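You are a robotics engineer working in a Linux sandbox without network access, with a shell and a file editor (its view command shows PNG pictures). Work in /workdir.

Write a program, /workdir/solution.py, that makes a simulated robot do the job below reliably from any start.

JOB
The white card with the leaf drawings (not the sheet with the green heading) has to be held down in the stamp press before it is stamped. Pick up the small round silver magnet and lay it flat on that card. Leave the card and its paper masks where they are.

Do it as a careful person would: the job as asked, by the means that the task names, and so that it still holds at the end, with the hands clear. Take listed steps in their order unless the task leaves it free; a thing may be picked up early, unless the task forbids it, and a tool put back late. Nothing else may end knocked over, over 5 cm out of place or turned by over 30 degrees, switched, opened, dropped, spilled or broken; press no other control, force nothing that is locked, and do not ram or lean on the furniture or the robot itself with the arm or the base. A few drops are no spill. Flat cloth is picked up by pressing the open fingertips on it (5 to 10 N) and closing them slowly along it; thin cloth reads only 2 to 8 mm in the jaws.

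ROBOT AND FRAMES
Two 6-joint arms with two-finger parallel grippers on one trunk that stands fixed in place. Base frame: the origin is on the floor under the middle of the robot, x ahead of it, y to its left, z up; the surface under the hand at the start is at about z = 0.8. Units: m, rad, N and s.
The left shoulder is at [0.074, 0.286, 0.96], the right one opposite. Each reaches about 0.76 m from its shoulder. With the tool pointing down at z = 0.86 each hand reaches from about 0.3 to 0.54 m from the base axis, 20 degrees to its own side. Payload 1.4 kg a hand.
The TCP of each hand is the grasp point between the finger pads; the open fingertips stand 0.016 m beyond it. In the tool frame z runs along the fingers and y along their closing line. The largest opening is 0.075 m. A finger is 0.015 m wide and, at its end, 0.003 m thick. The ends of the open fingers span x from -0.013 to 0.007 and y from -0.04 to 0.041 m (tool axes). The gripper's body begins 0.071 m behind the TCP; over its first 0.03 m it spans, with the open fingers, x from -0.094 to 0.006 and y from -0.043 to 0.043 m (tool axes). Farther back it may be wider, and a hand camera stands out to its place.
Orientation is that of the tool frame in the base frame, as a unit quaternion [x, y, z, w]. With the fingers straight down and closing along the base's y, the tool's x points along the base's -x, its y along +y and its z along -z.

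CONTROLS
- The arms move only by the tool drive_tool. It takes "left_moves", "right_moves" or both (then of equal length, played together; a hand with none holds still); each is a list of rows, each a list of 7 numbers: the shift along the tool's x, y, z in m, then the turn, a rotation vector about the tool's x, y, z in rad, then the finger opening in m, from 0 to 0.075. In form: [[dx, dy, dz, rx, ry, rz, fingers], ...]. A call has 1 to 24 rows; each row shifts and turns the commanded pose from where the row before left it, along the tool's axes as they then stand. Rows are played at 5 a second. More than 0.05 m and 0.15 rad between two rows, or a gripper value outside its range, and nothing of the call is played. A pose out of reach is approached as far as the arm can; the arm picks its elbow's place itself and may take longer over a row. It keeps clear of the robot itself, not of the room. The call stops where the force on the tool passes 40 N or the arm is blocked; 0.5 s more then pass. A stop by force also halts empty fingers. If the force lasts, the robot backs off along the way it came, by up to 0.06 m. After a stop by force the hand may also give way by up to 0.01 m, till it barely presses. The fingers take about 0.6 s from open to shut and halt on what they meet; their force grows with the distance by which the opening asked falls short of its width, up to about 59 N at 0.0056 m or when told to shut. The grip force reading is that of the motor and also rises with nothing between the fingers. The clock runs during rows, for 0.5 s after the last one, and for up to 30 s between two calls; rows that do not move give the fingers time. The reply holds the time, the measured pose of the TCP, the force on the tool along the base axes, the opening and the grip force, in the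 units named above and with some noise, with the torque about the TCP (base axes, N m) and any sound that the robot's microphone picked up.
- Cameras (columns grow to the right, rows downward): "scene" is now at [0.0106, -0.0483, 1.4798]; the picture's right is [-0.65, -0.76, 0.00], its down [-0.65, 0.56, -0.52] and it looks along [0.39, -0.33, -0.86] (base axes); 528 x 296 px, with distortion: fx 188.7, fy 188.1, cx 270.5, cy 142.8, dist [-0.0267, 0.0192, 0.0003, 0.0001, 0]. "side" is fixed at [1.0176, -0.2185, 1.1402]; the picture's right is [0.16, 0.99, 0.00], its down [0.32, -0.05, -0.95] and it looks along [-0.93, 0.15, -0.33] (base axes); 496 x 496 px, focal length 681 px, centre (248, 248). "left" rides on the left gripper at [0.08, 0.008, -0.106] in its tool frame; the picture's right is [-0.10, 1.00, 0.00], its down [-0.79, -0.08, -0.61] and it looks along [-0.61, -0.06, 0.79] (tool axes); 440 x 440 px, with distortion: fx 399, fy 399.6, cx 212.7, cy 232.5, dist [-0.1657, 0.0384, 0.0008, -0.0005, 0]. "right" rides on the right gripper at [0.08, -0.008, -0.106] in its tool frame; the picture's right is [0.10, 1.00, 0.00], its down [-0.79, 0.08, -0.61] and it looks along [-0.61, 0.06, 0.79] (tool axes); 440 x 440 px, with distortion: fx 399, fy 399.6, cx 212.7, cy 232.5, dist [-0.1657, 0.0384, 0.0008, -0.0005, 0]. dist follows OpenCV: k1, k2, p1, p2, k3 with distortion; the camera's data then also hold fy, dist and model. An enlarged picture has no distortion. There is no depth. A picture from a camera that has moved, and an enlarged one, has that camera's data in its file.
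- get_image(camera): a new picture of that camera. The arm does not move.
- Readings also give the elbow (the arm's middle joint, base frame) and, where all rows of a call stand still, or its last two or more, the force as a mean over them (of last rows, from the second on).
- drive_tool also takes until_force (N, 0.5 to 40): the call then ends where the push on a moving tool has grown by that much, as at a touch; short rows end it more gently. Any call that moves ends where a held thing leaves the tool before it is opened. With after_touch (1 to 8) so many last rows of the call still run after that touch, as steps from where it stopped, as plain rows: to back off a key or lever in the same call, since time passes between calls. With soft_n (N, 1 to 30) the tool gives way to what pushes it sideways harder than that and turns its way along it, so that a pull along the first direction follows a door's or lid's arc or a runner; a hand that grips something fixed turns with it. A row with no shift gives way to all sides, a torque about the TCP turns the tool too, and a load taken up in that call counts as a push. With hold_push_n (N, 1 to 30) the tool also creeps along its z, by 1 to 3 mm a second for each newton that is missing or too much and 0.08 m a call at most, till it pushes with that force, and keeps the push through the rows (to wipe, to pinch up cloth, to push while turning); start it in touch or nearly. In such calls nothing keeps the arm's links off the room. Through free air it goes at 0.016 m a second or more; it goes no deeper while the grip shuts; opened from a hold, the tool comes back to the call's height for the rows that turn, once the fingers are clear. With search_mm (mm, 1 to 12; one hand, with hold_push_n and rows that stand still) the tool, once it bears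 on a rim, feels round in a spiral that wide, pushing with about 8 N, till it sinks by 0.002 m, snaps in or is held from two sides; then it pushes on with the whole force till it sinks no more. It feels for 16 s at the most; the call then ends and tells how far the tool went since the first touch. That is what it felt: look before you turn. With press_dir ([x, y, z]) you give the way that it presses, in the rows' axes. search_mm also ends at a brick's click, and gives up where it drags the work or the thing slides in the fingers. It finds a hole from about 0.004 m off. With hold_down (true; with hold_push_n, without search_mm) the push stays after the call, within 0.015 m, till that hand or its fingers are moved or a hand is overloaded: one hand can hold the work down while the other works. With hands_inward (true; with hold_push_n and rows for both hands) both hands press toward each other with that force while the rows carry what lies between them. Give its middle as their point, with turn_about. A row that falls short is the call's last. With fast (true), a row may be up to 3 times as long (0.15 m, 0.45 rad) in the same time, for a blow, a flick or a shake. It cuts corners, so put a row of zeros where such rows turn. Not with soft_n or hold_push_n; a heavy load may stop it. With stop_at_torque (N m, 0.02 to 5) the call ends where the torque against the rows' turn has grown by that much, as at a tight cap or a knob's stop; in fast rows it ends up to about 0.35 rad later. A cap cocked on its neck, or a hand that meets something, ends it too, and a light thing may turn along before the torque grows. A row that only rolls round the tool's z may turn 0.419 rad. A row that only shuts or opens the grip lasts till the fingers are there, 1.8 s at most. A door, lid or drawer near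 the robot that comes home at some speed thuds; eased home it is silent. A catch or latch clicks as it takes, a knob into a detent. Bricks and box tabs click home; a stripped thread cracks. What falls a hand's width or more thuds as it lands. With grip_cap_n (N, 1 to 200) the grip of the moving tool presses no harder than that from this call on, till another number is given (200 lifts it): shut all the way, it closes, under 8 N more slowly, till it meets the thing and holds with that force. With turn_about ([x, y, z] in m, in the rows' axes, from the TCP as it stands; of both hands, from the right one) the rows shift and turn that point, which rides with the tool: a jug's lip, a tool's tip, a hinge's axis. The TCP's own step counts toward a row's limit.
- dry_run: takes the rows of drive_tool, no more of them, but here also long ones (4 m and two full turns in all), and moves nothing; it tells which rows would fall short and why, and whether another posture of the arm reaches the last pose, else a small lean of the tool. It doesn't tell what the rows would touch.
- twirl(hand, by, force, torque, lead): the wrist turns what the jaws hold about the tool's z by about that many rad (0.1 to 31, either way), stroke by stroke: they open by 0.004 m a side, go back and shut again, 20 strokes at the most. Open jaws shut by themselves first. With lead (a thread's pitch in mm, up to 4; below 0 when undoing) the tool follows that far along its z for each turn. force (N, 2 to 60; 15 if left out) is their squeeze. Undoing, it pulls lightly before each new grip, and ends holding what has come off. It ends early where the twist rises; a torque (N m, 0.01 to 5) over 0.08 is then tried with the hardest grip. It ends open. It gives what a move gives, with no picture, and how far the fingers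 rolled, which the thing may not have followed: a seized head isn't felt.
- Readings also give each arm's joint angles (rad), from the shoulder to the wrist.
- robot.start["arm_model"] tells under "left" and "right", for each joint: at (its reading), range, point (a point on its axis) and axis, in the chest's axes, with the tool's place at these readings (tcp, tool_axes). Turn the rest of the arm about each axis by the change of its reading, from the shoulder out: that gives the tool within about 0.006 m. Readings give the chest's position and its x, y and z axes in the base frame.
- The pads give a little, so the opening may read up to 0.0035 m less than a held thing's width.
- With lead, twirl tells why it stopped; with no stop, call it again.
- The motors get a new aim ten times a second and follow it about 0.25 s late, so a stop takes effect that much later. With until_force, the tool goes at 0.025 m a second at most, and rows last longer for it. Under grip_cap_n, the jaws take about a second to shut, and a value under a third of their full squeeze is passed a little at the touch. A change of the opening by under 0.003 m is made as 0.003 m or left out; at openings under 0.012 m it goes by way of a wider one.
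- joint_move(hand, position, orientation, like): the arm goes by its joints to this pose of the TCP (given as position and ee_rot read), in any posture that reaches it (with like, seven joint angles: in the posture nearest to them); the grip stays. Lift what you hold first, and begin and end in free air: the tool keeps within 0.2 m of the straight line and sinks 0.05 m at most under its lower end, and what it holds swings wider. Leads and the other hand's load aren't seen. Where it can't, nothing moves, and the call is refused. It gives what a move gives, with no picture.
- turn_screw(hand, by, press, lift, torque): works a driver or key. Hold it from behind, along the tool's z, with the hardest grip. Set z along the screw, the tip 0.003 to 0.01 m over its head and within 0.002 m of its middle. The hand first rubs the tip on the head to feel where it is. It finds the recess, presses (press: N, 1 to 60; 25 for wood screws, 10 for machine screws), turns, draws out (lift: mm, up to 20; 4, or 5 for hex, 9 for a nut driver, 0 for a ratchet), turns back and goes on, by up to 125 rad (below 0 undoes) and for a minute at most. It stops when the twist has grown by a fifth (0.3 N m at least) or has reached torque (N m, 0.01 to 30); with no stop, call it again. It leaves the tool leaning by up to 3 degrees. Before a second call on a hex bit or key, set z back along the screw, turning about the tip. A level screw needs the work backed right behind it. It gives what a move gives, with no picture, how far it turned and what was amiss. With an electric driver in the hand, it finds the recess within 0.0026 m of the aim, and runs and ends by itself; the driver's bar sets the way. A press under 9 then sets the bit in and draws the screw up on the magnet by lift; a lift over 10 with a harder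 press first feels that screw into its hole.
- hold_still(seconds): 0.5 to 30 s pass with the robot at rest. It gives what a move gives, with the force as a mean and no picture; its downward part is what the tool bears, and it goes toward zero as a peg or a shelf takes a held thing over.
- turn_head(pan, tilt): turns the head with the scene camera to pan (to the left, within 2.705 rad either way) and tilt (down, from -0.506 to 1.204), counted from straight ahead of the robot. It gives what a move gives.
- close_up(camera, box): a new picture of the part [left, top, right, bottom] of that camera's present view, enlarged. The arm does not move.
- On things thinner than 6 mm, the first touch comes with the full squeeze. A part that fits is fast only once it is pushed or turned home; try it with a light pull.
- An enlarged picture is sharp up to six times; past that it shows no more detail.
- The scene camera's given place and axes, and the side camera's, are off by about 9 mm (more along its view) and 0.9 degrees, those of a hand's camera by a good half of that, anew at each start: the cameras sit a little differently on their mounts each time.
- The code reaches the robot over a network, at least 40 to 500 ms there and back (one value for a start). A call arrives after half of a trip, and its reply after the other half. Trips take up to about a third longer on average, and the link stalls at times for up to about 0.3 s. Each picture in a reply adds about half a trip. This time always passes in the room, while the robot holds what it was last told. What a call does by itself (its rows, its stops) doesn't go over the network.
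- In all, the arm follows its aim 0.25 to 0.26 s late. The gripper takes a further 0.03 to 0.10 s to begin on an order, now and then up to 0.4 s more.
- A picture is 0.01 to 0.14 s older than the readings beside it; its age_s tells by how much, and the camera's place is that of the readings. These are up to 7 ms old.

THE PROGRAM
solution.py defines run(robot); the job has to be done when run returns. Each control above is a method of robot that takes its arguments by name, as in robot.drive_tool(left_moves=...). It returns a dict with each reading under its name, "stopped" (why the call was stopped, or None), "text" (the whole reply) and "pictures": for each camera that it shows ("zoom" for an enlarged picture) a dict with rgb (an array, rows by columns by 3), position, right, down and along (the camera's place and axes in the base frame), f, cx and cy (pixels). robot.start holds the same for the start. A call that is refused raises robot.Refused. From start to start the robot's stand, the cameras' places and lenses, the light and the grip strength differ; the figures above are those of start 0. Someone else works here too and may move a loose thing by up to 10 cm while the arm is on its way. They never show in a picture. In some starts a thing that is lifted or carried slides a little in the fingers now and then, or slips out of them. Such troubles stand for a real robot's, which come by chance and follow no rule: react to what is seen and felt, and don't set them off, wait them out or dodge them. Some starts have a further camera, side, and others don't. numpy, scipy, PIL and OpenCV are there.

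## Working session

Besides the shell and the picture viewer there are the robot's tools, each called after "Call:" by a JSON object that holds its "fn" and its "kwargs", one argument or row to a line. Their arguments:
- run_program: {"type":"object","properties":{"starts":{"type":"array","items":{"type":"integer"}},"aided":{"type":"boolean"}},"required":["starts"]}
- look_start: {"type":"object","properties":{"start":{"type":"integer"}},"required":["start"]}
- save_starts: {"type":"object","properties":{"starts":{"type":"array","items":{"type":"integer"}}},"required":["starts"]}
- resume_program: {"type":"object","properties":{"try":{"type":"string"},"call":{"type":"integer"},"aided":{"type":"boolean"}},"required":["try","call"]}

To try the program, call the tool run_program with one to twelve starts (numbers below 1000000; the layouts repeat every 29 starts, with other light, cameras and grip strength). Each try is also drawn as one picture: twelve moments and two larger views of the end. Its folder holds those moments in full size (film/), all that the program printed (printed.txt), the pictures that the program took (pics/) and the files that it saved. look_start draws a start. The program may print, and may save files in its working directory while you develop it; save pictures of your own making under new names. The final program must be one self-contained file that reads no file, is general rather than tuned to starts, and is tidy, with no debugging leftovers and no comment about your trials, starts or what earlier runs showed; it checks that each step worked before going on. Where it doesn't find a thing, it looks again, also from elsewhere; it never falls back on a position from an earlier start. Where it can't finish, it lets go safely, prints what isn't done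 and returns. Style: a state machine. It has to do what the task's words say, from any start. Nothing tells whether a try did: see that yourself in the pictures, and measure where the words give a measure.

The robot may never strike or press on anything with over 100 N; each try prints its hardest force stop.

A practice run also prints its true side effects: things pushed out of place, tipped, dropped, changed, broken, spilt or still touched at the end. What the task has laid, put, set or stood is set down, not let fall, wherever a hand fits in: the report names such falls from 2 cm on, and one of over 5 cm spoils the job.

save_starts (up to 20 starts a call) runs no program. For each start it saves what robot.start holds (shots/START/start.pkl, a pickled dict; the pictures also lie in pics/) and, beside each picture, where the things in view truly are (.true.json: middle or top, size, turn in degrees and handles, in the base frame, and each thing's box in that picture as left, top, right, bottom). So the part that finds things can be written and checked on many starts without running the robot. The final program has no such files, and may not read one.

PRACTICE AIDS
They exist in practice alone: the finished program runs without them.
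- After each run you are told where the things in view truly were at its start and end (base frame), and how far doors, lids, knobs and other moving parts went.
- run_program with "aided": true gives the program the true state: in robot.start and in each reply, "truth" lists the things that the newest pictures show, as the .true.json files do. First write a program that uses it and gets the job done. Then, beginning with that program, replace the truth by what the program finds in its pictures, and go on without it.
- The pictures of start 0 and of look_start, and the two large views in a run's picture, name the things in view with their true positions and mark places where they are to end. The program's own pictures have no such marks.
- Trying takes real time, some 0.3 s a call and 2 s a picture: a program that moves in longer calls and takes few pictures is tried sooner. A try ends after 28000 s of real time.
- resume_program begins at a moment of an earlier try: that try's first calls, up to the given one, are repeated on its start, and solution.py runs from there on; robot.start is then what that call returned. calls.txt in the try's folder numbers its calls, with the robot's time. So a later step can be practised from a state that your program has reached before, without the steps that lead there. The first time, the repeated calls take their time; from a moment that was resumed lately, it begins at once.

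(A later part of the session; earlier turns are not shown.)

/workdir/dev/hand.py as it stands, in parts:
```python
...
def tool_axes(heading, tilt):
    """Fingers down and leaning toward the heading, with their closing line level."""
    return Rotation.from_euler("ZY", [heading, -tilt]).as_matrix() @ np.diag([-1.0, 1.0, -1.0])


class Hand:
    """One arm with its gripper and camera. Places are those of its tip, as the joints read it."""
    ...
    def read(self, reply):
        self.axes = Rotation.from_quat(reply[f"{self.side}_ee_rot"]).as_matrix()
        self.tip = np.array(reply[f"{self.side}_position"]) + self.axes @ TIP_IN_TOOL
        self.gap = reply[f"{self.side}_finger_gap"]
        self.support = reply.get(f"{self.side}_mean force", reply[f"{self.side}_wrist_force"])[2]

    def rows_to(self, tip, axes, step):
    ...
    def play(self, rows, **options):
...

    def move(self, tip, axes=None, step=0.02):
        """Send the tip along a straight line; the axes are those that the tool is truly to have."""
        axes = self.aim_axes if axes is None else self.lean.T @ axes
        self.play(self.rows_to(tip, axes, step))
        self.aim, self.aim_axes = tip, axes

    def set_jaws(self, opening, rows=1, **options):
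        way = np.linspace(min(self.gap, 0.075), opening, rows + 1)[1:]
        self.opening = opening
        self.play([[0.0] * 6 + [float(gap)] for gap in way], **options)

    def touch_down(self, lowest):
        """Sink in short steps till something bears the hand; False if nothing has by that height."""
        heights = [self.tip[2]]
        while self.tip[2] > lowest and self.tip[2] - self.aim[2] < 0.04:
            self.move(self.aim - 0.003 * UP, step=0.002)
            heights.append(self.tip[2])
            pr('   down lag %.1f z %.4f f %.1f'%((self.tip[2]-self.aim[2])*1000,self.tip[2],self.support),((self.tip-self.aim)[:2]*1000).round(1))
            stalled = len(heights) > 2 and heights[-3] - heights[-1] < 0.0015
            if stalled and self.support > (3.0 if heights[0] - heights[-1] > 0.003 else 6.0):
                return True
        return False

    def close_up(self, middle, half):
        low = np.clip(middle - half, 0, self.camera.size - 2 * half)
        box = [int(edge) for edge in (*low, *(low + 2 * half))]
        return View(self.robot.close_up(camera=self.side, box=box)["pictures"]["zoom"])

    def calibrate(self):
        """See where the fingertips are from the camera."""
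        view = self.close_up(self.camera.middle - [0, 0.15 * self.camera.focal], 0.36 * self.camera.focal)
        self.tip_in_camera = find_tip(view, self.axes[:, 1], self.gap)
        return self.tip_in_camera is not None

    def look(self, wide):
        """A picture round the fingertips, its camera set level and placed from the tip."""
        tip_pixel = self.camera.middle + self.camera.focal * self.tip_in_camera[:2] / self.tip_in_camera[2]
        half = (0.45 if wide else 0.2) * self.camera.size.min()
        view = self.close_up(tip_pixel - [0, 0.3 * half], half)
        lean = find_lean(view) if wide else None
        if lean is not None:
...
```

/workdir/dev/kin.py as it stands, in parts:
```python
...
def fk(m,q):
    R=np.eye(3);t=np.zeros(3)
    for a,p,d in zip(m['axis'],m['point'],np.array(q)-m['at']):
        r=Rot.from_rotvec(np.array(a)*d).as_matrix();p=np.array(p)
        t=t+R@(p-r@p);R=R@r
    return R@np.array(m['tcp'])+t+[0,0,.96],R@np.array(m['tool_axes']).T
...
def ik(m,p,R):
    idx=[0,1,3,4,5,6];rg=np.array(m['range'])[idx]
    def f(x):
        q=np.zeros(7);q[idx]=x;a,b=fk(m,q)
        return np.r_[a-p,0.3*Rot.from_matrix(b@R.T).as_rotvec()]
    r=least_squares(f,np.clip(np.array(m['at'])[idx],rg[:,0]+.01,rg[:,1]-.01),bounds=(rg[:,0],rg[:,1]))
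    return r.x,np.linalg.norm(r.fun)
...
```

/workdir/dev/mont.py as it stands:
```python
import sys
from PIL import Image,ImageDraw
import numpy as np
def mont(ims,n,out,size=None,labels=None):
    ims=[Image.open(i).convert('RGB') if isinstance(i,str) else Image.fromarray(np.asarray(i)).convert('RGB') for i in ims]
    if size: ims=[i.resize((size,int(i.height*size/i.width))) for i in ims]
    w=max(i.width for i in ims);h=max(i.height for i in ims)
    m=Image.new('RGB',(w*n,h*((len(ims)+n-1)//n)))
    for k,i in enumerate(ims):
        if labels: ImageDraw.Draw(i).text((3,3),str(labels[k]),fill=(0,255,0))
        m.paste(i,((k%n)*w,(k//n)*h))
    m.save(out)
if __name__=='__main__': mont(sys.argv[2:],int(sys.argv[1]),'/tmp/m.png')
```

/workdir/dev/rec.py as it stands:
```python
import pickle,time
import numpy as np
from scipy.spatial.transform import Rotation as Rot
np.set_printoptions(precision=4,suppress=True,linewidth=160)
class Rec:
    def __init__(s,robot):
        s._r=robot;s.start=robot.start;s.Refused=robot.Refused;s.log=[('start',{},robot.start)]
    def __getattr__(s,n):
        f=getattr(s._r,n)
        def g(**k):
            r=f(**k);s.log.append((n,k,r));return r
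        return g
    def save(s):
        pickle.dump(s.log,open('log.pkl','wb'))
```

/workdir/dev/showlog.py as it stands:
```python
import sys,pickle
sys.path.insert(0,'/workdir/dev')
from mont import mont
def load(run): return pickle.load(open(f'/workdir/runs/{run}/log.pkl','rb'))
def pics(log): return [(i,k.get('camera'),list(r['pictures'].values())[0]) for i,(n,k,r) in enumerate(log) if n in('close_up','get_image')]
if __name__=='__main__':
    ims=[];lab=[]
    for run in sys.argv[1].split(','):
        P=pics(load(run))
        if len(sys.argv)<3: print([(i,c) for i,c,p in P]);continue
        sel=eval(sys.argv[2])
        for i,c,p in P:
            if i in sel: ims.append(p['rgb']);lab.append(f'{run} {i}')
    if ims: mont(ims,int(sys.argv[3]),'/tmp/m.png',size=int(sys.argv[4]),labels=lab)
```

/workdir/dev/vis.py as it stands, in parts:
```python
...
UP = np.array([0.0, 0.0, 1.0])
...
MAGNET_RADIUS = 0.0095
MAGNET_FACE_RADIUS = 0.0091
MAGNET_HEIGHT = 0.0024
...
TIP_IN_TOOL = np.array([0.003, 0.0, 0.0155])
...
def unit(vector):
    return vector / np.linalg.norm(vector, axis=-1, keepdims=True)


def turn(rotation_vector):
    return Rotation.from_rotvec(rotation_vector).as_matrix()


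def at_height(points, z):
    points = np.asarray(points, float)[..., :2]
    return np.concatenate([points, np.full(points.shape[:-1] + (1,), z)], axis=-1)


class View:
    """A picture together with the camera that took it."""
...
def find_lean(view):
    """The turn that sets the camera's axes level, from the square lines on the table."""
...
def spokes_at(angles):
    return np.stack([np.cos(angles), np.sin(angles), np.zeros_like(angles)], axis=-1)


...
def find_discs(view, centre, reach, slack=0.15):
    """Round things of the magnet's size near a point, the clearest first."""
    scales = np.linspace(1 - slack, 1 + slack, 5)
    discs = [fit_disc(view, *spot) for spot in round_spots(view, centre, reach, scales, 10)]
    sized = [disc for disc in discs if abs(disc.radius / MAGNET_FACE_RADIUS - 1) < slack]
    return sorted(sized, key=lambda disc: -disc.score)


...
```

View /tmp/m.png

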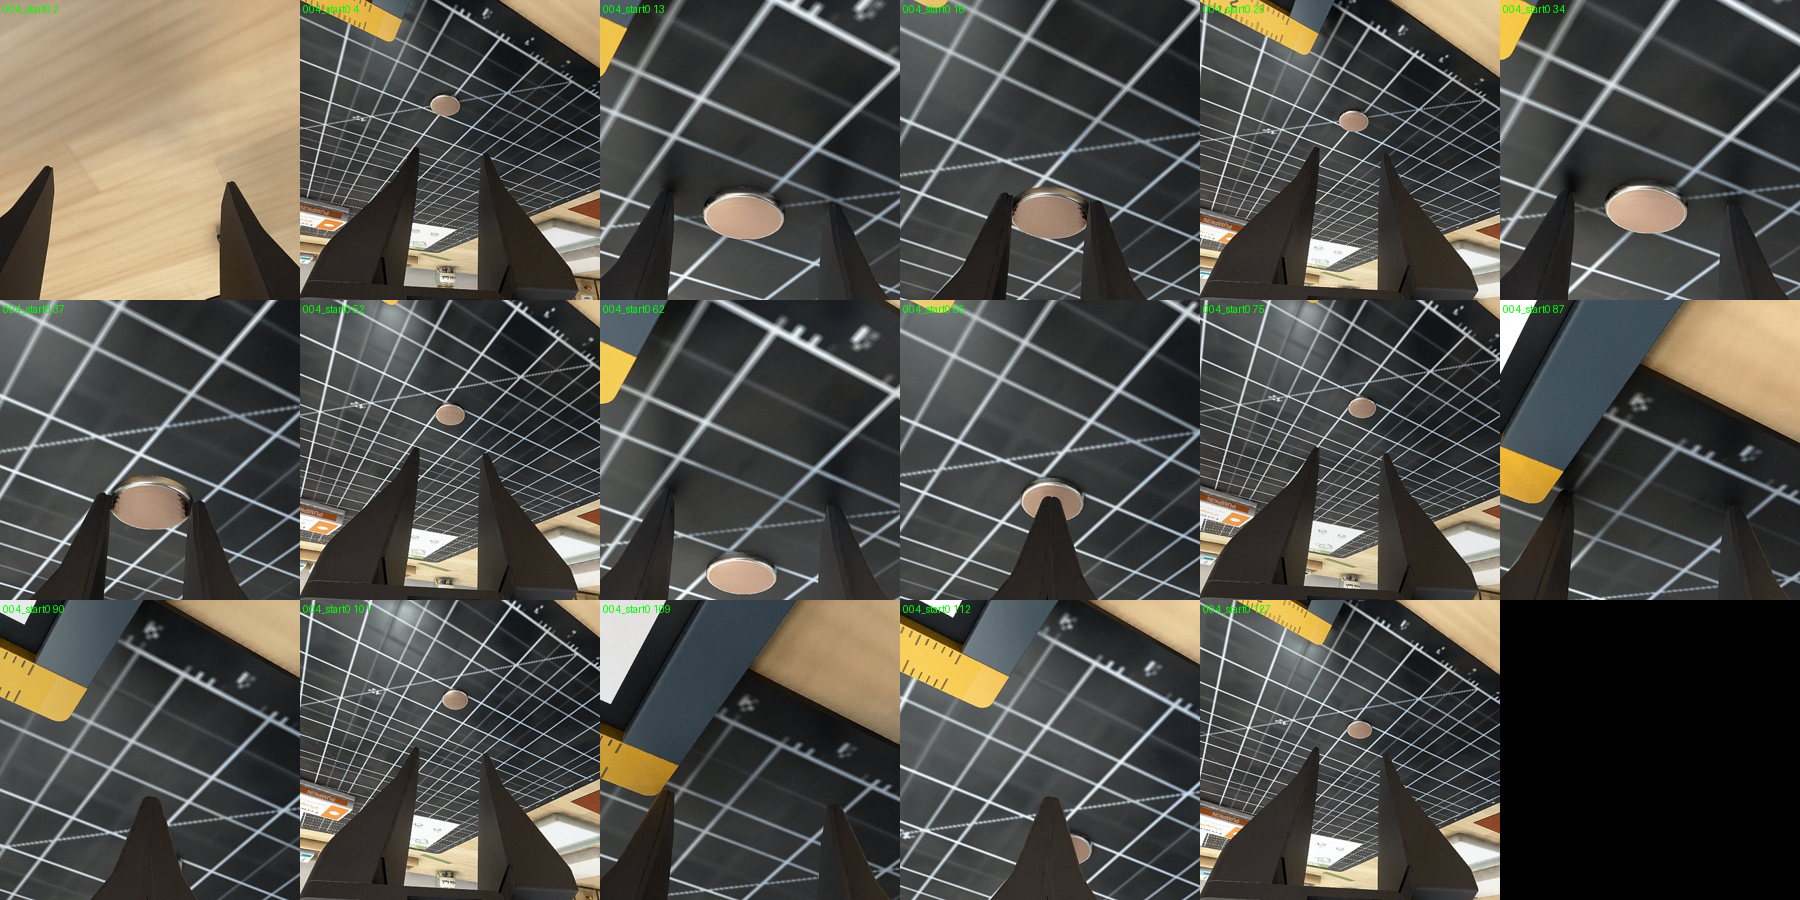

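```bash
cd /workdir; cat > dev/t7.py <<'E'
import sys;sys.path.insert(0,'/workdir/dev')
from kin import *
from showlog import load
log=load('004_start0');h='right';s=log[0][2];m=s['arm_model'][h];p,R=fk(m,m['at'])
for i,(n,k,r) in enumerate(log[:80]):
    if n=='drive_tool':
        last=r
        for row in k[h+'_moves']:
            p=p+R@row[:3];R=R@Rot.from_rotvec(row[3:6]).as_matrix()
        if i in (3,24,48,49,50,51,53,54,64,74,76): print(i,r['t'],len(k[h+'_moves']),'q',r[h+'_joint angles'],'qc',ik(m,p,R),r[h+'_position']-p)
    if n=='close_up':
        Rr=Rot.from_quat(last[h+'_ee_rot']).as_matrix()
        print(i,'cam',Rr.T@(r['pictures']['zoom']['position']-last[h+'_position']))
E
python3 dev/t7.py
```

```text
2 cam [ 0.08   -0.0074 -0.1071]
3 6.8 18 q [0.473, 0.998, 0.0, 0.853, 0.902, 1.571, 0.005] qc (array([0.4723, 1.0069, 0.8548, 0.8971, 1.5719, 0.0002]), np.float64(1.134798690939407e-08)) [-0.0003  0.0005  0.0049]
4 cam [ 0.0791 -0.007  -0.1068]
13 cam [ 0.0795 -0.0071 -0.1067]
16 cam [ 0.079  -0.0074 -0.107 ]
24 41.1 3 q [0.475, 1.124, 0.0, 0.625, 1.07, 1.604, -0.007] qc (array([ 0.4776,  1.1146,  0.6401,  1.0527,  1.5976, -0.0003]), np.float64(5.120900592097385e-12)) [-0.0003 -0.0034 -0.0013]
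25 cam [ 0.0789 -0.0071 -0.1069]
34 cam [ 0.079  -0.0072 -0.1071]
37 cam [ 0.0795 -0.0071 -0.1069]
48 78.6 4 q [0.471, 1.112, 0.0, 0.803, 0.798, 1.593, -0.007] qc (array([ 0.4711,  1.1543,  0.8285,  0.8242,  1.5923, -0.0052]), np.float64(8.861826108431022e-12)) [0.0184 0.009  0.032 ]
49 80.3 4 q [0.471, 1.108, 0.0, 0.808, 0.792, 1.588, -0.007] qc (array([ 0.4711,  1.1543,  0.8285,  0.8242,  1.5923, -0.0052]), np.float64(8.861826108431022e-12)) [0.018  0.0101 0.0322]
50 84.4 17 q [0.471, 1.138, 0.0, 0.6, 1.084, 1.588, -0.009] qc (array([ 0.4712,  1.1321,  0.5814,  1.0934,  1.5923, -0.0051]), np.float64(1.5761234412368296e-09)) [-0.0025 -0.0006 -0.0079]
51 85.7 3 q [0.475, 1.309, 0.0, 0.279, 1.243, 1.588, -0.009] qc (array([ 0.4799,  1.3176,  0.2401,  1.2414,  1.5937, -0.0006]), np.float64(0.00387976669832063)) [-0.0072 -0.0065 -0.0072]
52 cam [ 0.0787 -0.0073 -0.107 ]
53 89.0 11 q [0.471, 1.087, 0.0, 0.792, 0.984, 1.59, -0.01] qc (array([ 0.4725,  1.1482,  0.6736,  1.0161,  1.5941, -0.008 ]), np.float64(5.339287928811804e-13)) [-0.0122 -0.0067 -0.0012]
54 90.4 4 q [0.469, 1.089, 0.0, 0.773, 0.977, 1.59, -0.01] qc (array([ 0.4725,  1.1486,  0.6846,  1.0046,  1.5941, -0.008 ]), np.float64(3.7826438239891064e-08)) [-0.0064 -0.004   0.007 ]
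62 cam [ 0.0792 -0.007  -0.1069]
64 107.7 13 q [0.469, 1.114, 0.0, 0.644, 1.096, 1.595, -0.012] qc (array([ 0.4726,  1.1638,  0.5333,  1.1409,  1.5941, -0.0079]), np.float64(2.8820699820178448e-12)) [-0.006  -0.0052 -0.0034]
65 cam [ 0.0793 -0.0073 -0.1073]
74 125.0 3 q [0.469, 1.3, 0.0, 0.295, 1.283, 1.602, -0.01] qc (array([ 0.4808,  1.3186,  0.2401,  1.2583,  1.5965, -0.0007]), np.float64(0.010098242651057309)) [-0.0155 -0.0169 -0.0079]
75 cam [ 0.0768 -0.0071 -0.1085]
76 129.0 14 q [0.466, 0.967, 0.0, 1.018, 0.899, 1.587, -0.016] qc (array([ 0.4721,  1.0624,  0.8361,  0.9714,  1.5921, -0.0074]), np.float64(7.578570547015079e-13)) [-0.0164 -0.0115 -0.0006]
```

```bash
cd /workdir; cat > dev/t8.py <<'E'
import sys;sys.path.insert(0,'/workdir/dev')
from vis import *
from showlog import load
np.set_printoptions(precision=4,suppress=True,linewidth=160)
log=load('004_start0');h='right'
for i,(n,k,r) in enumerate(log):
    if n=='drive_tool': last=r
    if i in (4,25,52,75,101,127,156):
        v=View(r['pictures']['zoom']);L=find_lean(v);R=Rotation.from_quat(last[h+'_ee_rot']).as_matrix()
        tip=last[h+'_position']+R@TIP_IN_TOOL
        v.axes=L@v.axes;v.position=tip-v.axes@[-0.0033,-0.0148,0.1443]
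        m=np.array([t for t in r['truth'] if t['name']=='round magnet'][0]['centre'])+[0,0,.001]
        d=find_discs(v,m,.05,.25)[0]
        print(i,np.degrees(Rotation.from_matrix(L).as_rotvec()),tip,d.radius,v.position+(d.centre-v.position)*.00895/d.radius-m,last[h+'_joint angles'],last[h+'_wrist_force'])
print(log[74][2]['text'])
E
python3 dev/t8.py | grep -v ^left
```

```text
4 [ 2.5105 -1.8513  0.    ] [ 0.5469 -0.0508  0.8383] 0.008871853505532034 [ 0.0041 -0.0023 -0.001 ] [0.473, 0.998, 0.0, 0.853, 0.902, 1.571, 0.005] [-7.3, -4.2, -1.3]
25 [ 2.3234 -1.9192  0.    ] [ 0.5488 -0.0559  0.8322] 0.009006509983789312 [ 0.0035 -0.0014  0.0007] [0.475, 1.124, 0.0, 0.625, 1.07, 1.604, -0.007] [-0.8, -0.4, -0.3]
52 [ 3.2733 -3.4236  0.    ] [ 0.5549 -0.0499  0.8261] 0.008198878357988576 [-0.0043 -0.007  -0.0098] [0.475, 1.309, 0.0, 0.279, 1.243, 1.588, -0.009] [3.4, 1.0, -2.4]
75 [ 3.9996 -5.108   0.    ] [ 0.5465 -0.0605  0.8255] 0.007552487333222829 [-0.0137 -0.0106 -0.0197] [0.469, 1.3, 0.0, 0.295, 1.283, 1.602, -0.01] [4.5, 1.5, -3.2]
101 [ 4.3668 -5.5198  0.    ] [ 0.5389 -0.0622  0.8443] 0.007892676289280915 [-0.0133 -0.0117 -0.017 ] [0.466, 1.203, 0.0, 0.415, 1.26, 1.585, -0.014] [-3.2, -1.3, 0.2]
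127 [ 3.3822 -3.8807  0.    ] [ 0.5368 -0.0671  0.8403] 0.008436394856601732 [-0.0065 -0.0068 -0.0077] [0.463, 1.182, 0.0, 0.469, 1.241, 1.588, -0.017] [9.6, 3.4, 0.7]
156 [ 4.4166 -5.6627  0.    ] [ 0.541  -0.0636  0.8328] 0.007630635132329478 [-0.014  -0.0107 -0.0198] [0.463, 1.213, 0.0, 0.44, 1.232, 1.585, -0.016] [10.1, 4.6, -0.1]
t: 125.0
right_position: [0.5452, -0.0606, 0.8412]
right_ee_rot: [-0.234, 0.963, 0.015, 0.132]
right_wrist_force: [4.5, 1.5, -3.2]
right_torque: [-0.08, 0.07, 0.01]
right_finger_gap: 0.034
right_grasp_force: 0.1
right_joint angles: [0.469, 1.3, 0.0, 0.295, 1.283, 1.602, -0.01]
right_elbow: [0.3051, -0.1761, 1.03]
right hand out of reach, approached as far as the arm can: row 1 (row 1: the arm can't take that pose from this posture; short by 0.01 m and 0.0 rad)
right joints allow a turn about the tool's z of: [2.094, -2.094]
chest position: [-0.0001, 0.0, 0.9598]
chest axes: [[1.0, 0.0, 0.0], [0.0, 1.0, 0.0], [0.0, 0.0, 1.0]]
head pan, tilt: [-0.705, 1.03]
```

```bash
cd /workdir; cat > dev/t8.py <<'E'
import sys;sys.path.insert(0,'/workdir/dev')
from vis import *
from showlog import load
np.set_printoptions(precision=4,suppress=True,linewidth=160)
for run,h,tc in [('004_start0','right',[-0.0033,-0.0148,0.1443]),('004_start2','left',[ 0.0002,-0.0148,0.1425])]:
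  log=load(run)
  for i,(n,k,r) in enumerate(log):
    if n=='drive_tool': last=r
    if n=='close_up' and i>2:
        v=View(r['pictures']['zoom']);L=find_lean(v);R=Rotation.from_quat(last[h+'_ee_rot']).as_matrix()
        if L is None: continue
        tip=last[h+'_position']+R@TIP_IN_TOOL
        v.axes=L@v.axes;v.position=tip-v.axes@tc
        m=np.array([t for t in r['truth'] if t['name']=='round magnet'][0]['centre'])+[0,0,.001]
        d=[d for d in find_discs(v,m,.05,.25) if d.score>.7];q=np.array(last[h+'_joint angles'])
        print(i,np.degrees(Rotation.from_matrix(L).as_rotvec())[:2].round(1),tip.round(3),d and ((v.position+(d[0].centre-v.position)*.00895/d[0].radius-m)*1000).round(),q[[1,3,4]],'tilt %.1f'%(180-np.degrees(q[[1,3,4]].sum())))
E
python3 dev/t8.py; sed -n 24,37p runs/004_start0/out.txt
```

```text
4 [ 2.5 -1.9] [ 0.547 -0.051  0.838] [ 4. -2. -1.] [0.998 0.853 0.902] tilt 22.3
13 [ 2.4 -1.8] [ 0.55  -0.054  0.8  ] [ 4. -3. -1.] [1.098 0.806 0.895] tilt 19.6
16 [ 2.3 -1.7] [ 0.546 -0.058  0.825] [] [1.108 0.684 1.035] tilt 18.0
25 [ 2.3 -1.9] [ 0.549 -0.056  0.832] [ 4. -1.  1.] [1.124 0.625 1.07 ] tilt 18.5
34 [ 2.4 -1.8] [ 0.554 -0.054  0.8  ] [ 4. -3. -1.] [1.121 0.761 0.913] tilt 19.9
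37 [ 2.3 -1.7] [ 0.55  -0.055  0.829] [] [1.147 0.593 1.084] tilt 18.2
52 [ 3.3 -3.4] [ 0.555 -0.05   0.826] [ -4.  -7. -10.] [1.309 0.279 1.243] tilt 17.8
62 [ 2.5 -1.9] [ 0.544 -0.059  0.801] [ 4. -4. -1.] [1.094 0.808 0.922] tilt 18.2
65 [ 2.3 -1.8] [ 0.541 -0.062  0.832] [ 5. -3.  1.] [1.114 0.644 1.096] tilt 16.5
75 [ 4.  -5.1] [ 0.546 -0.061  0.825] [-14. -11. -20.] [1.3   0.295 1.283] tilt 15.1
87 [ 2.1 -2.5] [ 0.519 -0.074  0.8  ] [] [0.972 1.038 0.848] tilt 16.2
90 [ 2.2 -1.9] [ 0.515 -0.078  0.832] [] [0.967 0.918 1.009] tilt 14.2
101 [ 4.4 -5.5] [ 0.539 -0.062  0.844] [-13. -12. -17.] [1.203 0.415 1.26 ] tilt 15.1
109 [ 2.2 -2.1] [ 0.512 -0.08   0.811] [] [0.944 1.045 0.892] tilt 14.9
112 [ 2.2 -1.9] [ 0.511 -0.084  0.845] [] [0.939 0.92  1.044] tilt 13.7
127 [ 3.4 -3.9] [ 0.537 -0.067  0.84 ] [-7. -7. -8.] [1.182 0.469 1.241] tilt 14.3
140 [ 2.1 -2.3] [ 0.525 -0.075  0.8  ] [] [0.963 1.058 0.812] tilt 17.7
143 [ 2.3 -1.8] [ 0.521 -0.078  0.836] [] [0.953 0.929 0.984] tilt 15.8
156 [ 4.4 -5.7] [ 0.541 -0.064  0.833] [-14. -11. -20.] [1.213 0.44  1.232] tilt 14.7
162 [ 2.  -2.6] [ 0.512 -0.082  0.811] [] [0.948 1.035 0.904] tilt 14.6
4 [-0.2 -2.2] [0.548 0.053 0.839] [1. 1. 2.] [0.983 0.883 0.88 ] tilt 22.7
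12 [ 0.  -2.3] [0.549 0.052 0.802] [ 2.  1. -0.] [1.073 0.848 0.862] tilt 20.5
15 [-0.1 -2. ] [0.548 0.052 0.835] [] [1.084 0.693 1.023] tilt 19.6
25 [-0.1 -2.2] [0.556 0.048 0.841] [0. 0. 2.] [1.133 0.578 1.072] tilt 20.5
33 [-0.1 -2. ] [0.555 0.048 0.802] [ 1. -0. -0.] [1.124 0.75  0.908] tilt 20.6
36 [-0.1 -2. ] [0.551 0.049 0.831] [ 15.  -8. -10.] [1.143 0.593 1.068] tilt 19.3
46 [-0.1 -2.1] [0.562 0.043 0.837] [-1.  1.  3.] [1.285 0.291 1.208] tilt 20.5
57 [-0.1 -2. ] [0.563 0.043 0.802] [ 2.  0. -0.] [1.21  0.585 0.988] tilt 20.5
60 [-0.  -1.9] [0.562 0.043 0.842] [-1.  1. -6.] [1.274 0.293 1.211] tilt 20.8
   down lag 10.3 z 0.8003 f 2.9 [2.3 0.6]
   down lag 13.2 z 0.8002 f 4.5 [2.2 0.3]
RES 3 12 z 0.8002 off 2.4 -1.0 r 8.99 s 0.90 shift 2.6 0.3| gap 0.0178 0.0178 held off 1.7 (array([ 0.545, -0.052,  0.831]), 2)
   down lag 6.6 z 0.8008 f 1.6 [0.9 0.8]
   down lag 9.3 z 0.8005 f 2.0 [2.  1.1]
   down lag 12.1 z 0.8003 f 2.5 [4.7 2.3]
   down lag 14.9 z 0.8001 f 3.6 [8.3 4.2]
   down lag 17.7 z 0.7999 f 3.9 [10.3  5.1]
   down lag 20.8 z 0.8000 f 4.7 [11.7  5.7]
   down lag 23.4 z 0.7996 f 5.3 [14.   6.8]
   down lag 26.4 z 0.7996 f 5.6 [15.   7.4]
   down lag 29.1 z 0.7993 f 5.6 [17.6  8.7]
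   down lag 31.8 z 0.7990 f 6.5 [19.6  9.6]
RES     put 0.0178 (array([ 0.567, -0.041,  0.803]), 0)
```

```bash
cd /workdir; sed -i 's/MAGNET_FACE_RADIUS = 0.0091/MAGNET_FACE_RADIUS = 0.00895/' dev/vis.py; python3 - <<'E'
s=open('dev/hand.py').read()
a=s.index('    def move(');b=s.index('    def close_up')
s=s[:a]+'''    def move(self, tip, axes=None, step=0.02):
        """Send the tip along a straight line, by so long a step a row."""
        axes = self.aim_axes if axes is None else axes
        self.play(self.rows_to(tip, axes, step))
        self.aim, self.aim_axes = tip, axes

    def set_jaws(self, opening, rows=1, **options):
        way = np.linspace(min(self.gap, 0.075), opening, rows + 1)[1:]
        self.opening = opening
        self.play([[0.0] * 6 + [float(gap)] for gap in way], **options)

    def outward(self, point):
        return unit(at_height(point - self.shoulder, 0.0))

    def axes_for(self, point, tilt):
        """Tool axes for work at a point, rolled so that the closing line is truly level."""
        outward = self.outward(point)
        axes = tool_axes(np.arctan2(outward[1], outward[0]), tilt)
        return turn(-outward * (self.lean @ axes)[2, 1]) @ axes

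    def landing(self, z):
        """Where the tip meets the height z when the shoulder alone lowers the arm."""
        way = np.cross(np.cross(UP, self.outward(self.tip)), self.tip - self.pivot(self.tip))
        return self.tip + way * (z - self.tip[2]) / way[2]

    def pivot(self, point):
        return self.shoulder + 0.02 * self.outward(point) + 0.041 * UP

    def nod(self, rise, step=0.002):
        """Raise or lower the tip with the shoulder alone, so that the other joints stay as they stick."""
        pivot, outward = self.pivot(self.aim), self.outward(self.aim)
        swing = turn(np.cross(outward, UP) * rise / ((self.aim - pivot) @ outward))
        self.move(pivot + swing @ (self.aim - pivot), swing @ self.aim_axes, step)

    def line_up(self, target, tolerance):
        """Work off the joints' lag till lowering the arm would land the tip on the target."""
        for _ in range(10):
            miss, outward = target - self.landing(target[2]), self.outward(target)
            clearance = self.tip[2] - target[2]
            pr('   line',((miss@outward)*1000).round(1),((miss@np.cross(UP,outward))*1000).round(1),'clear %.1f'%(clearance*1000))
            if abs(miss @ outward) < tolerance and np.linalg.norm(miss) < 2 * tolerance:
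                return
            self.move(self.aim + miss + UP * max(0.0, 0.007 - clearance), step=0.005)

    def touch_down(self, lowest):
        """Sink in short steps till something bears the hand; False if nothing has by that height."""
        heights = [self.tip[2]]
        while self.tip[2] > lowest and self.tip[2] - self.aim[2] < 0.04:
            self.nod(-0.003)
            heights.append(self.tip[2])
            pr('   down lag %.1f z %.4f f %.1f'%((self.tip[2]-self.aim[2])*1000,self.tip[2],self.support),(self.landing(.802)[:2]*1000).round(1))
            stalled = len(heights) > 2 and heights[-3] - heights[-1] < 0.0015
            if stalled and (heights[0] - heights[-1] > 0.003 or self.support > 5.0):
                return True
        return False

'''+s[b:]
open('dev/hand.py','w').write(s)
E
cat > dev/exp3.py <<'E'
OUT=open('out.txt','w')
def pr(*a): print(*a,file=OUT,flush=True)
def run(robot):
    robot=Rec(robot)
    try: go(robot)
    finally: robot.save()
def go(robot):
    def truth():
        t=[t for t in robot.log[-1][2]['truth'] if t['name']=='round magnet'][0];return np.array(t['centre']),t['tilt']
    m=truth()[0]
    H=Hand(robot,'left' if m[1]>0 else 'right');s=np.sign(H.shoulder[1])
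    H.opening=.065
    H.move(at_height(H.shoulder+.25*spokes_at(s*.5),.89),tool_axes(s*.5,0),.04)
    pr(H.calibrate(),H.tip_in_camera)
    tilt=np.radians(27);m0=m
    for ahead,force in [(3,12),(5,12),(1,12),(7,12),(5,30),(1,30),(-1,12),(9,12),(7,30),(-3,12)]:
      try:
        m=truth()[0]+[0,0,.001]
        if not(.51<m[0]<.58): pr('RES out',m);break
        fw=H.outward(m);lf=np.cross(UP,fw)
        H.opening=.034
        H.move(m+.03*UP,H.axes_for(m,tilt),.03)
        v=H.look(True);D=find_discs(v,m,.04,.2)[0]
        H.move(D.centre+.01*UP,H.axes_for(m,tilt),.005)
        v=H.look(False);D=find_discs(v,D.centre,.03,.2)[0]
        if D.score<.7: pr('RES no disc',truth());continue
        c=v.position+(D.centre-v.position)*MAGNET_FACE_RADIUS/D.radius
        pr('hover',D,c,H.tip)
        H.line_up(c-UP*MAGNET_HEIGHT-fw*ahead/1000,.001)
        H.touch_down(.78)
        v=H.look(False);D=find_discs(v,H.tip+UP*MAGNET_HEIGHT,.025,.2)[0]
        off=(D.centre-H.tip)*1000;z0=H.tip[2];t0=H.tip
        H.set_jaws(0,3,grip_cap_n=force);g=H.gap;t1=H.tip
        H.nod(.045,.005)
        v=H.look(False);D2=find_discs(v,H.tip+UP*MAGNET_HEIGHT,.025,.2);g2=H.gap;tr=truth()
        off2=(D2[0].centre-H.tip)*1000 if D2 else np.zeros(3)
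        pr('RES',ahead,force,'z %.4f (%.4f) off %.1f %.1f r %.2f s %.2f shift %.1f %.1f| gap %.4f %.4f held off %.1f'%(z0,c[2]-MAGNET_HEIGHT,off@fw,off@lf,D.radius*1000,D.score,(t1-t0)@fw*1000,(t1-t0)@lf*1000,g,g2,off2@fw),'tilt',tr[1])
        if g2<.01: continue
        H.nod(-.022,.005)
        H.line_up(at_height(m0,z0),.002)
        H.touch_down(.78);g3=H.gap
        H.set_jaws(.027,2)
        H.nod(.045,.005)
        pr('RES     put',g3,truth())
      except Halted as e:
        pr('RES halted',e,truth());H.move(H.aim+.03*UP)
      except IndexError: pr('RES index',truth())
E
cat dev/vis.py dev/hand.py dev/rec.py dev/exp3.py > solution.py
```

```text
(no output)
```

Call:
{"fn": "run_program", "kwargs": {
  "starts": [5,6,7],
  "aided": true
}}

```text
start 5: the program ran to its end; ended at 357 s after 230 calls; force stops 0; side effects: none; picture: runs/005_start5/film.png
truly, at the start (base frame, m): round magnet middle [0.55, 0.05, 0.803], turned -90.0 degrees; leaf card middle [0.43, -0.065, 0.809], turned -90.0 degrees; clear press lid middle [0.43, -0.232, 0.811], turned to 180.6 degrees (shut 0.0, open 180.0); beech leaf mask middle [0.429, -0.094, 0.809], turned -90.0 degrees; round acorn mask middle [0.409, -0.071, 0.808], turned -90.0 degrees; slim acorn mask middle [0.399, -0.052, 0.808], turned -90.0 degrees; stamp press middle [0.43, -0.072, 0.808], turned -90.0 degrees; big acorn mask middle [0.376, -0.041, 0.808], turned -90.0 degrees; maple leaf mask middle [0.474, -0.086, 0.809], turned -90.0 degrees; birch leaf mask middle [0.443, -0.055, 0.809], turned -90.0 degrees; bent tweezers middle [0.577, -0.267, 0.81], turned 7.0 degrees; tweezers leg middle [0.573, -0.261, 0.807], turned to -0.0 degrees (shut 0.0, open 4.0); scrap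 dish middle [0.525, -0.415, 0.815], turned -90.0 degrees; woodgrain stamp middle [0.62, -0.318, 0.804], turned -87.0 degrees; rust card base middle [0.565, 0.325, 0.8], turned -93.0 degrees; small acorn mask middle [0.662, -0.083, 0.802], turned -115.0 degrees
truly, at the end (base frame, m): round magnet middle [0.52, 0.067, 0.803], turned -144.0 degrees; leaf card middle [0.43, -0.065, 0.809], turned -90.0 degrees; birch leaf mask middle [0.443, -0.055, 0.809], turned -90.0 degrees; maple leaf mask middle [0.474, -0.086, 0.809], turned -90.0 degrees; stamp press middle [0.43, -0.072, 0.808], turned -90.0 degrees; slim acorn mask middle [0.399, -0.052, 0.808], turned -90.0 degrees; clear press lid middle [0.43, -0.232, 0.811], turned to 180.6 degrees (shut 0.0, open 180.0); round acorn mask middle [0.409, -0.071, 0.808], turned -90.0 degrees; beech leaf mask middle [0.429, -0.094, 0.809], turned -90.0 degrees; small acorn mask middle [0.662, -0.083, 0.802], turned -115.0 degrees; big acorn mask middle [0.376, -0.041, 0.808], turned -90.0 degrees; black craft mat middle [0.713, -0.063, 0.801], turned -90.0 degrees; orange ink pad lid middle [0.788, -0.005, 0.815], turned -99.0 degrees; orange ink pad middle [0.788, -0.005, 0.809], turned -99.0 degrees; rust card base middle [0.565, 0.325, 0.8], turned -93.0 degrees; bent tweezers middle [0.577, -0.267, 0.81], turned 7.0 degrees
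truly, parts that move: clear press lid turns from 0 (shut) to 180 (open) degrees: 180.6 at the start, 180.6 to 180.6 on the way, 180.6 at the end; tweezers leg turns from 0 (shut) to 4 (open) degrees: -0 at the start, -0 to -0 on the way, -0 at the end

start 6: the program ran to its end; ended at 388 s after 248 calls; force stops 0; side effects: none; picture: runs/005_start6/film.png
truly, at the start (base frame, m): round magnet middle [0.55, -0.05, 0.803], turned -90.0 degrees; leaf card middle [0.43, -0.165, 0.809], turned -90.0 degrees; round acorn mask middle [0.409, -0.171, 0.808], turned -90.0 degrees; big acorn mask middle [0.376, -0.141, 0.808], turned -90.0 degrees; beech leaf mask middle [0.429, -0.194, 0.809], turned -90.0 degrees; slim acorn mask middle [0.399, -0.152, 0.808], turned -90.0 degrees; clear press lid middle [0.43, -0.332, 0.811], turned to 180.6 degrees (shut 0.0, open 180.0); stamp press middle [0.43, -0.172, 0.808], turned -90.0 degrees; birch leaf mask middle [0.443, -0.155, 0.809], turned -90.0 degrees; maple leaf mask middle [0.474, -0.186, 0.809], turned -90.0 degrees; scrap dish middle [0.525, -0.515, 0.815], turned -90.0 degrees; rust card base middle [0.565, 0.225, 0.8], turned -93.0 degrees; bone folder middle [0.576, 0.312, 0.803], turned -2.0 degrees
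truly, at the end (base frame, m): round magnet middle [0.545, -0.053, 0.803], turned -95.0 degrees; leaf card middle [0.43, -0.165, 0.809], turned -90.0 degrees; birch leaf mask middle [0.443, -0.155, 0.809], turned -90.0 degrees; maple leaf mask middle [0.474, -0.186, 0.809], turned -90.0 degrees; stamp press middle [0.43, -0.172, 0.808], turned -90.0 degrees; slim acorn mask middle [0.399, -0.152, 0.808], turned -90.0 degrees; round acorn mask middle [0.409, -0.171, 0.808], turned -90.0 degrees; beech leaf mask middle [0.429, -0.194, 0.809], turned -90.0 degrees; big acorn mask middle [0.376, -0.141, 0.808], turned -90.0 degrees; black craft mat middle [0.714, -0.163, 0.801], turned -90.0 degrees; orange ink pad lid middle [0.788, -0.105, 0.815], turned -99.0 degrees; orange ink pad middle [0.788, -0.105, 0.809], turned -99.0 degrees; rust card base middle [0.565, 0.225, 0.8], turned -93.0 degrees; brown ink pad lid middle [0.785, -0.205, 0.815], turned -84.0 degrees; clear press lid middle [0.43, -0.332, 0.811], turned to 180.6 degrees (shut 0.0, open 180.0); stamp storage sheet middle [0.855, 0.045, 0.802], turned -85.0 degrees
truly, parts that move: clear press lid turns from 0 (shut) to 180 (open) degrees: 180.6 at the start, 180.6 to 180.6 on the way, 180.6 at the end

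start 7: the program ran to its end; ended at 433 s after 280 calls; force stops 0; side effects: none; picture: runs/005_start7/film.png
truly, at the start (base frame, m): round magnet middle [0.55, 0.1, 0.803], turned -90.0 degrees; leaf card middle [0.43, -0.015, 0.809], turned -90.0 degrees; big acorn mask middle [0.376, 0.009, 0.808], turned -90.0 degrees; slim acorn mask middle [0.399, -0.002, 0.808], turned -90.0 degrees; round acorn mask middle [0.409, -0.021, 0.808], turned -90.0 degrees; birch leaf mask middle [0.443, -0.005, 0.809], turned -90.0 degrees; stamp press middle [0.43, -0.022, 0.808], turned -90.0 degrees; beech leaf mask middle [0.429, -0.044, 0.809], turned -90.0 degrees; clear press lid middle [0.43, -0.182, 0.811], turned to 180.6 degrees (shut 0.0, open 180.0); maple leaf mask middle [0.474, -0.035, 0.809], turned -90.0 degrees; rust card base middle [0.565, 0.375, 0.8], turned -93.0 degrees; bent tweezers middle [0.577, -0.217, 0.81], turned 7.0 degrees; tweezers leg middle [0.573, -0.211, 0.807], turned to -0.0 degrees (shut 0.0, open 4.0); scrap dish middle [0.525, -0.365, 0.815], turned -90.0 degrees
truly, at the end (base frame, m): round magnet middle [0.544, 0.107, 0.803], turned -99.0 degrees; leaf card middle [0.43, -0.015, 0.809], turned -90.0 degrees; birch leaf mask middle [0.443, -0.005, 0.809], turned -90.0 degrees; maple leaf mask middle [0.474, -0.035, 0.809], turned -90.0 degrees; stamp press middle [0.43, -0.022, 0.808], turned -90.0 degrees; slim acorn mask middle [0.399, -0.002, 0.808], turned -90.0 degrees; round acorn mask middle [0.409, -0.021, 0.808], turned -90.0 degrees; beech leaf mask middle [0.429, -0.044, 0.809], turned -90.0 degrees; big acorn mask middle [0.376, 0.009, 0.808], turned -90.0 degrees; black craft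 mat middle [0.713, -0.013, 0.801], turned -90.0 degrees; orange ink pad lid middle [0.788, 0.045, 0.815], turned -99.0 degrees; orange ink pad middle [0.788, 0.045, 0.809], turned -99.0 degrees; rust card base middle [0.565, 0.375, 0.8], turned -93.0 degrees; brown ink pad lid middle [0.785, -0.055, 0.815], turned -84.0 degrees; brown ink pad middle [0.785, -0.055, 0.809], turned -84.0 degrees; clear press lid middle [0.43, -0.182, 0.811], turned to 180.6 degrees (shut 0.0, open 180.0)
truly, parts that move: clear press lid turns from 0 (shut) to 180 (open) degrees: 180.6 at the start, 180.6 to 180.6 on the way, 180.6 at the end; tweezers leg turns from 0 (shut) to 4 (open) degrees: -0 at the start, -0 to -0 on the way, -0 at the end
```

```bash
cd /workdir; grep -h -E "RES|True|False" runs/005*/out.txt | cut -c1-200; head -42 runs/005_start5/out.txt
```

```text
True [-0.001  -0.0144  0.1466]
RES 3 12 z 0.8174 (0.8087) off -9.6 1.8 r 8.01 s 0.90 shift -0.7 0.4| gap 0.0000 0.0000 held off -1.4 tilt 0
RES 5 12 z 0.8080 (0.8090) off 5.7 0.1 r 8.94 s 0.93 shift 1.0 -0.2| gap 0.0000 0.0000 held off 3.8 tilt 0
RES 1 12 z 0.8077 (0.8094) off 3.1 0.4 r 8.90 s 0.93 shift 1.0 0.2| gap 0.0176 0.0176 held off 3.2 tilt 2
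RES     put 0.0176 (array([0.548, 0.053, 0.803]), 0)
RES 7 12 z 0.8075 (0.8092) off 8.4 -1.3 r 8.93 s 0.94 shift 0.9 -0.4| gap 0.0000 0.0000 held off -16.7 tilt 0
RES 5 30 z 0.8078 (0.8086) off 5.6 2.4 r 8.95 s 0.91 shift 1.1 1.2| gap 0.0000 0.0000 held off -20.9 tilt 0
RES 1 30 z 0.8078 (0.8090) off 1.6 0.2 r 8.90 s 0.93 shift 0.6 -0.1| gap 0.0173 0.0173 held off 2.4 tilt 2
RES     put 0.0173 (array([0.549, 0.053, 0.803]), 0)
RES halted stopped in row 2 (left hand): the held thing left the tool; the commanded pose is now the measured one (array([0.523, 0.065, 0.803]), 0)
RES 9 12 z 0.8075 (0.8087) off 10.2 1.5 r 8.92 s 0.95 shift 0.9 -0.1| gap 0.0000 0.0000 held off 23.2 tilt 0
RES 7 30 z 0.8076 (0.8095) off 9.0 0.6 r 8.92 s 0.88 shift 2.2 -0.6| gap 0.0000 0.0000 held off 0.5 tilt 0
RES -3 12 z 0.8077 (0.8073) off -7.7 -1.2 r 8.80 s 0.97 shift 1.2 -0.0| gap 0.0000 0.0000 held off -11.6 tilt 0
True [ 0.0057 -0.0165  0.1388]
RES 3 12 z 0.8048 (0.8060) off 3.1 -0.5 r 8.92 s 0.88 shift 3.5 0.5| gap 0.0176 0.0176 held off 3.8 tilt 2
RES     put 0.0176 (array([ 0.553, -0.047,  0.803]), 0)
RES 5 12 z 0.8148 (0.8062) off -9.5 -2.2 r 7.98 s 0.87 shift 0.8 0.1| gap 0.0000 0.0000 held off 10.3 tilt 0
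RES 1 12 z 0.8053 (0.8061) off 0.6 -1.2 r 8.91 s 0.88 shift 1.4 -0.3| gap 0.0176 0.0176 held off 0.2 tilt 2
RES     put 0.0176 (array([ 0.55 , -0.051,  0.803]), 0)
RES 7 12 z 0.8053 (0.8061) off 6.7 -1.7 r 8.91 s 0.85 shift 1.2 -0.6| gap 0.0000 0.0000 held off -16.8 tilt 0
RES 5 30 z 0.8054 (0.8060) off 7.0 -1.6 r 8.93 s 0.89 shift 0.7 -0.6| gap 0.0000 0.0000 held off 2.3 tilt 0
RES 1 30 z 0.8052 (0.8060) off 5.4 -2.1 r 8.93 s 0.92 shift 1.8 0.1| gap 0.0000 0.0000 held off 2.3 tilt 0
RES -1 12 z 0.8052 (0.8060) off -2.5 -3.2 r 8.83 s 0.91 shift 0.3 0.4| gap 0.0176 0.0176 held off -2.4 tilt 1
RES     put 0.0176 (array([ 0.545, -0.055,  0.803]), 0)
RES 9 12 z 0.8050 (0.8058) off 8.5 -1.9 r 8.93 s 0.93 shift 1.7 -0.5| gap 0.0000 0.0000 held off 6.9 tilt 0
RES 7 30 z 0.8051 (0.8058) off 7.9 -2.2 r 8.92 s 0.93 shift 0.8 -0.8| gap 0.0000 0.0000 held off 1.6 tilt 0
RES -3 12 z 0.8051 (0.8056) off -2.9 -2.7 r 8.85 s 0.88 shift 1.1 -0.3| gap 0.0173 0.0173 held off -2.3 tilt 1
RES     put 0.0173 (array([ 0.545, -0.053,  0.803]), 0)
True [-0.0007 -0.0148  0.1453]
RES 3 12 z 0.8094 (0.8102) off 2.5 2.3 r 8.85 s 0.97 shift 0.4 -2.8| gap 0.0176 0.0176 held off 1.8 tilt 2
RES     put 0.0176 (array([0.552, 0.103, 0.803]), 0)
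RES 5 12 z 0.8091 (0.8105) off 6.4 1.6 r 8.91 s 0.91 shift 0.9 0.1| gap 0.0000 0.0000 held off -16.8 tilt 0
RES 1 12 z 0.8093 (0.8100) off -0.7 0.5 r 8.82 s 0.94 shift 1.2 -0.1| gap 0.0176 0.0176 held off 0.6 tilt 2
RES     put 0.0176 (array([0.547, 0.104, 0.803]), 0)
RES 7 12 z 0.8090 (0.8103) off 7.2 1.5 r 8.91 s 0.97 shift 0.8 -0.7| gap 0.0000 0.0000 held off 6.7 tilt 0
RES 5 30 z 0.8088 (0.8090) off 2.6 1.1 r 8.88 s 0.97 shift 1.2 0.2| gap 0.0174 0.0174 held off 3.2 tilt 2
RES     put 0.0174 (array([0.553, 0.103, 0.803]), 0)
RES 1 30 z 0.8094 (0.8086) off -1.6 2.5 r 8.81 s 0.94 shift 0.4 -0.6| gap 0.0174 0.0174 held off 0.3 tilt 4
RES     put 0.0174 (array([0.547, 0.106, 0.803]), 0)
RES -1 12 z 0.8087 (0.8090) off -0.1 1.8 r 8.81 s 0.93 shift 0.5 -0.6| gap 0.0178 0.0178 held off 0.5 tilt 2
RES     put 0.0178 (array([0.549, 0.104, 0.803]), 0)
RES 9 12 z 0.8093 (0.8080) off 5.9 2.9 r 8.89 s 0.94 shift 2.3 1.6| gap 0.0000 0.0000 held off -14.7 tilt 0
RES 7 30 z 0.8095 (0.8088) off 4.0 3.1 r 8.88 s 0.95 shift 1.0 0.5| gap 0.0000 0.0000 held off -1.4 tilt 0
RES -3 12 z 0.8097 (0.8092) off -4.1 1.9 r 8.76 s 0.97 shift 1.1 0.1| gap 0.0167 0.0167 held off -3.5 tilt 2
RES     put 0.0167 (array([0.544, 0.107, 0.803]), 0)
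True [-0.001  -0.0144  0.1466]
hover Disc(centre=array([0.5594, 0.0377, 0.804 ]), radius=np.float64(0.009692413525693581), score=np.float64(0.9583333333333334)) [0.5512 0.0429 0.8111] [0.559  0.0405 0.8183]
   line -8.4 -1.6 clear 9.7
   line -4.9 0.5 clear 0.5
   line 3.7 0.6 clear 2.8
   line 2.8 -0.2 clear 10.0
   line -1.4 -0.1 clear 18.7
   line -1.4 0.2 clear 18.8
   line 0.3 0.7 clear 16.4
   down lag 0.4 z 0.8221 f 1.1 [546.  45.]
   down lag -1.0 z 0.8177 f -0.4 [544.4  46.4]
   down lag 1.8 z 0.8175 f 0.3 [544.6  46.8]
   down lag 4.6 z 0.8174 f 0.9 [544.5  46. ]
RES 3 12 z 0.8174 (0.8087) off -9.6 1.8 r 8.01 s 0.90 shift -0.7 0.4| gap 0.0000 0.0000 held off -1.4 tilt 0
hover Disc(centre=array([0.5598, 0.0386, 0.804 ]), radius=np.float64(0.009731983746256058), score=np.float64(0.9833333333333333)) [0.5512 0.0441 0.8114] [0.561  0.0422 0.8178]
   line -12.2 -2.9 clear 8.8
   line -3.9 -1.3 clear 0.3
   line 1.9 -0.1 clear 4.0
   line 4.5 0.2 clear 4.6
   line -1.0 0.6 clear 18.2
   down lag 3.5 z 0.8266 f 0.4 [545.1  46.8]
   down lag 4.8 z 0.8249 f -0.3 [545.   46.8]
   down lag 4.7 z 0.8218 f 0.2 [545.   46.5]
   down lag 6.7 z 0.8209 f 1.5 [545.3  46.1]
   down lag 2.8 z 0.8139 f 0.6 [545.4  46.1]
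   down lag 5.4 z 0.8135 f 1.6 [545.5  46.1]
   down lag 4.2 z 0.8093 f 1.1 [544.6  46.4]
   down lag 6.4 z 0.8086 f 1.1 [545.   46.5]
   down lag 8.8 z 0.8080 f 3.9 [545.   46.6]
RES 5 12 z 0.8080 (0.8090) off 5.7 0.1 r 8.94 s 0.93 shift 1.0 -0.2| gap 0.0000 0.0000 held off 3.8 tilt 0
hover Disc(centre=array([0.5634, 0.0378, 0.804 ]), radius=np.float64(0.009788260724858073), score=np.float64(0.975)) [0.5544 0.0436 0.8118] [0.5667 0.0414 0.8178]
   line -10.8 -3.7 clear 8.4
   line -2.9 -1.7 clear -0.1
   line 2.8 -0.2 clear 2.9
   line 3.6 0.1 clear 9.1
   line 0.1 0.2 clear 17.7
   down lag 3.3 z 0.8254 f -0.1 [551.9  44.7]
   down lag 6.2 z 0.8253 f 0.6 [551.9  44. ]
   down lag 7.1 z 0.8232 f 1.7 [551.5  44.1]
   down lag 4.3 z 0.8175 f 0.4 [551.   44.3]
   down lag 2.4 z 0.8125 f 0.9 [550.3  44.5]
   down lag 4.4 z 0.8115 f 0.7 [549.7  44.7]
```

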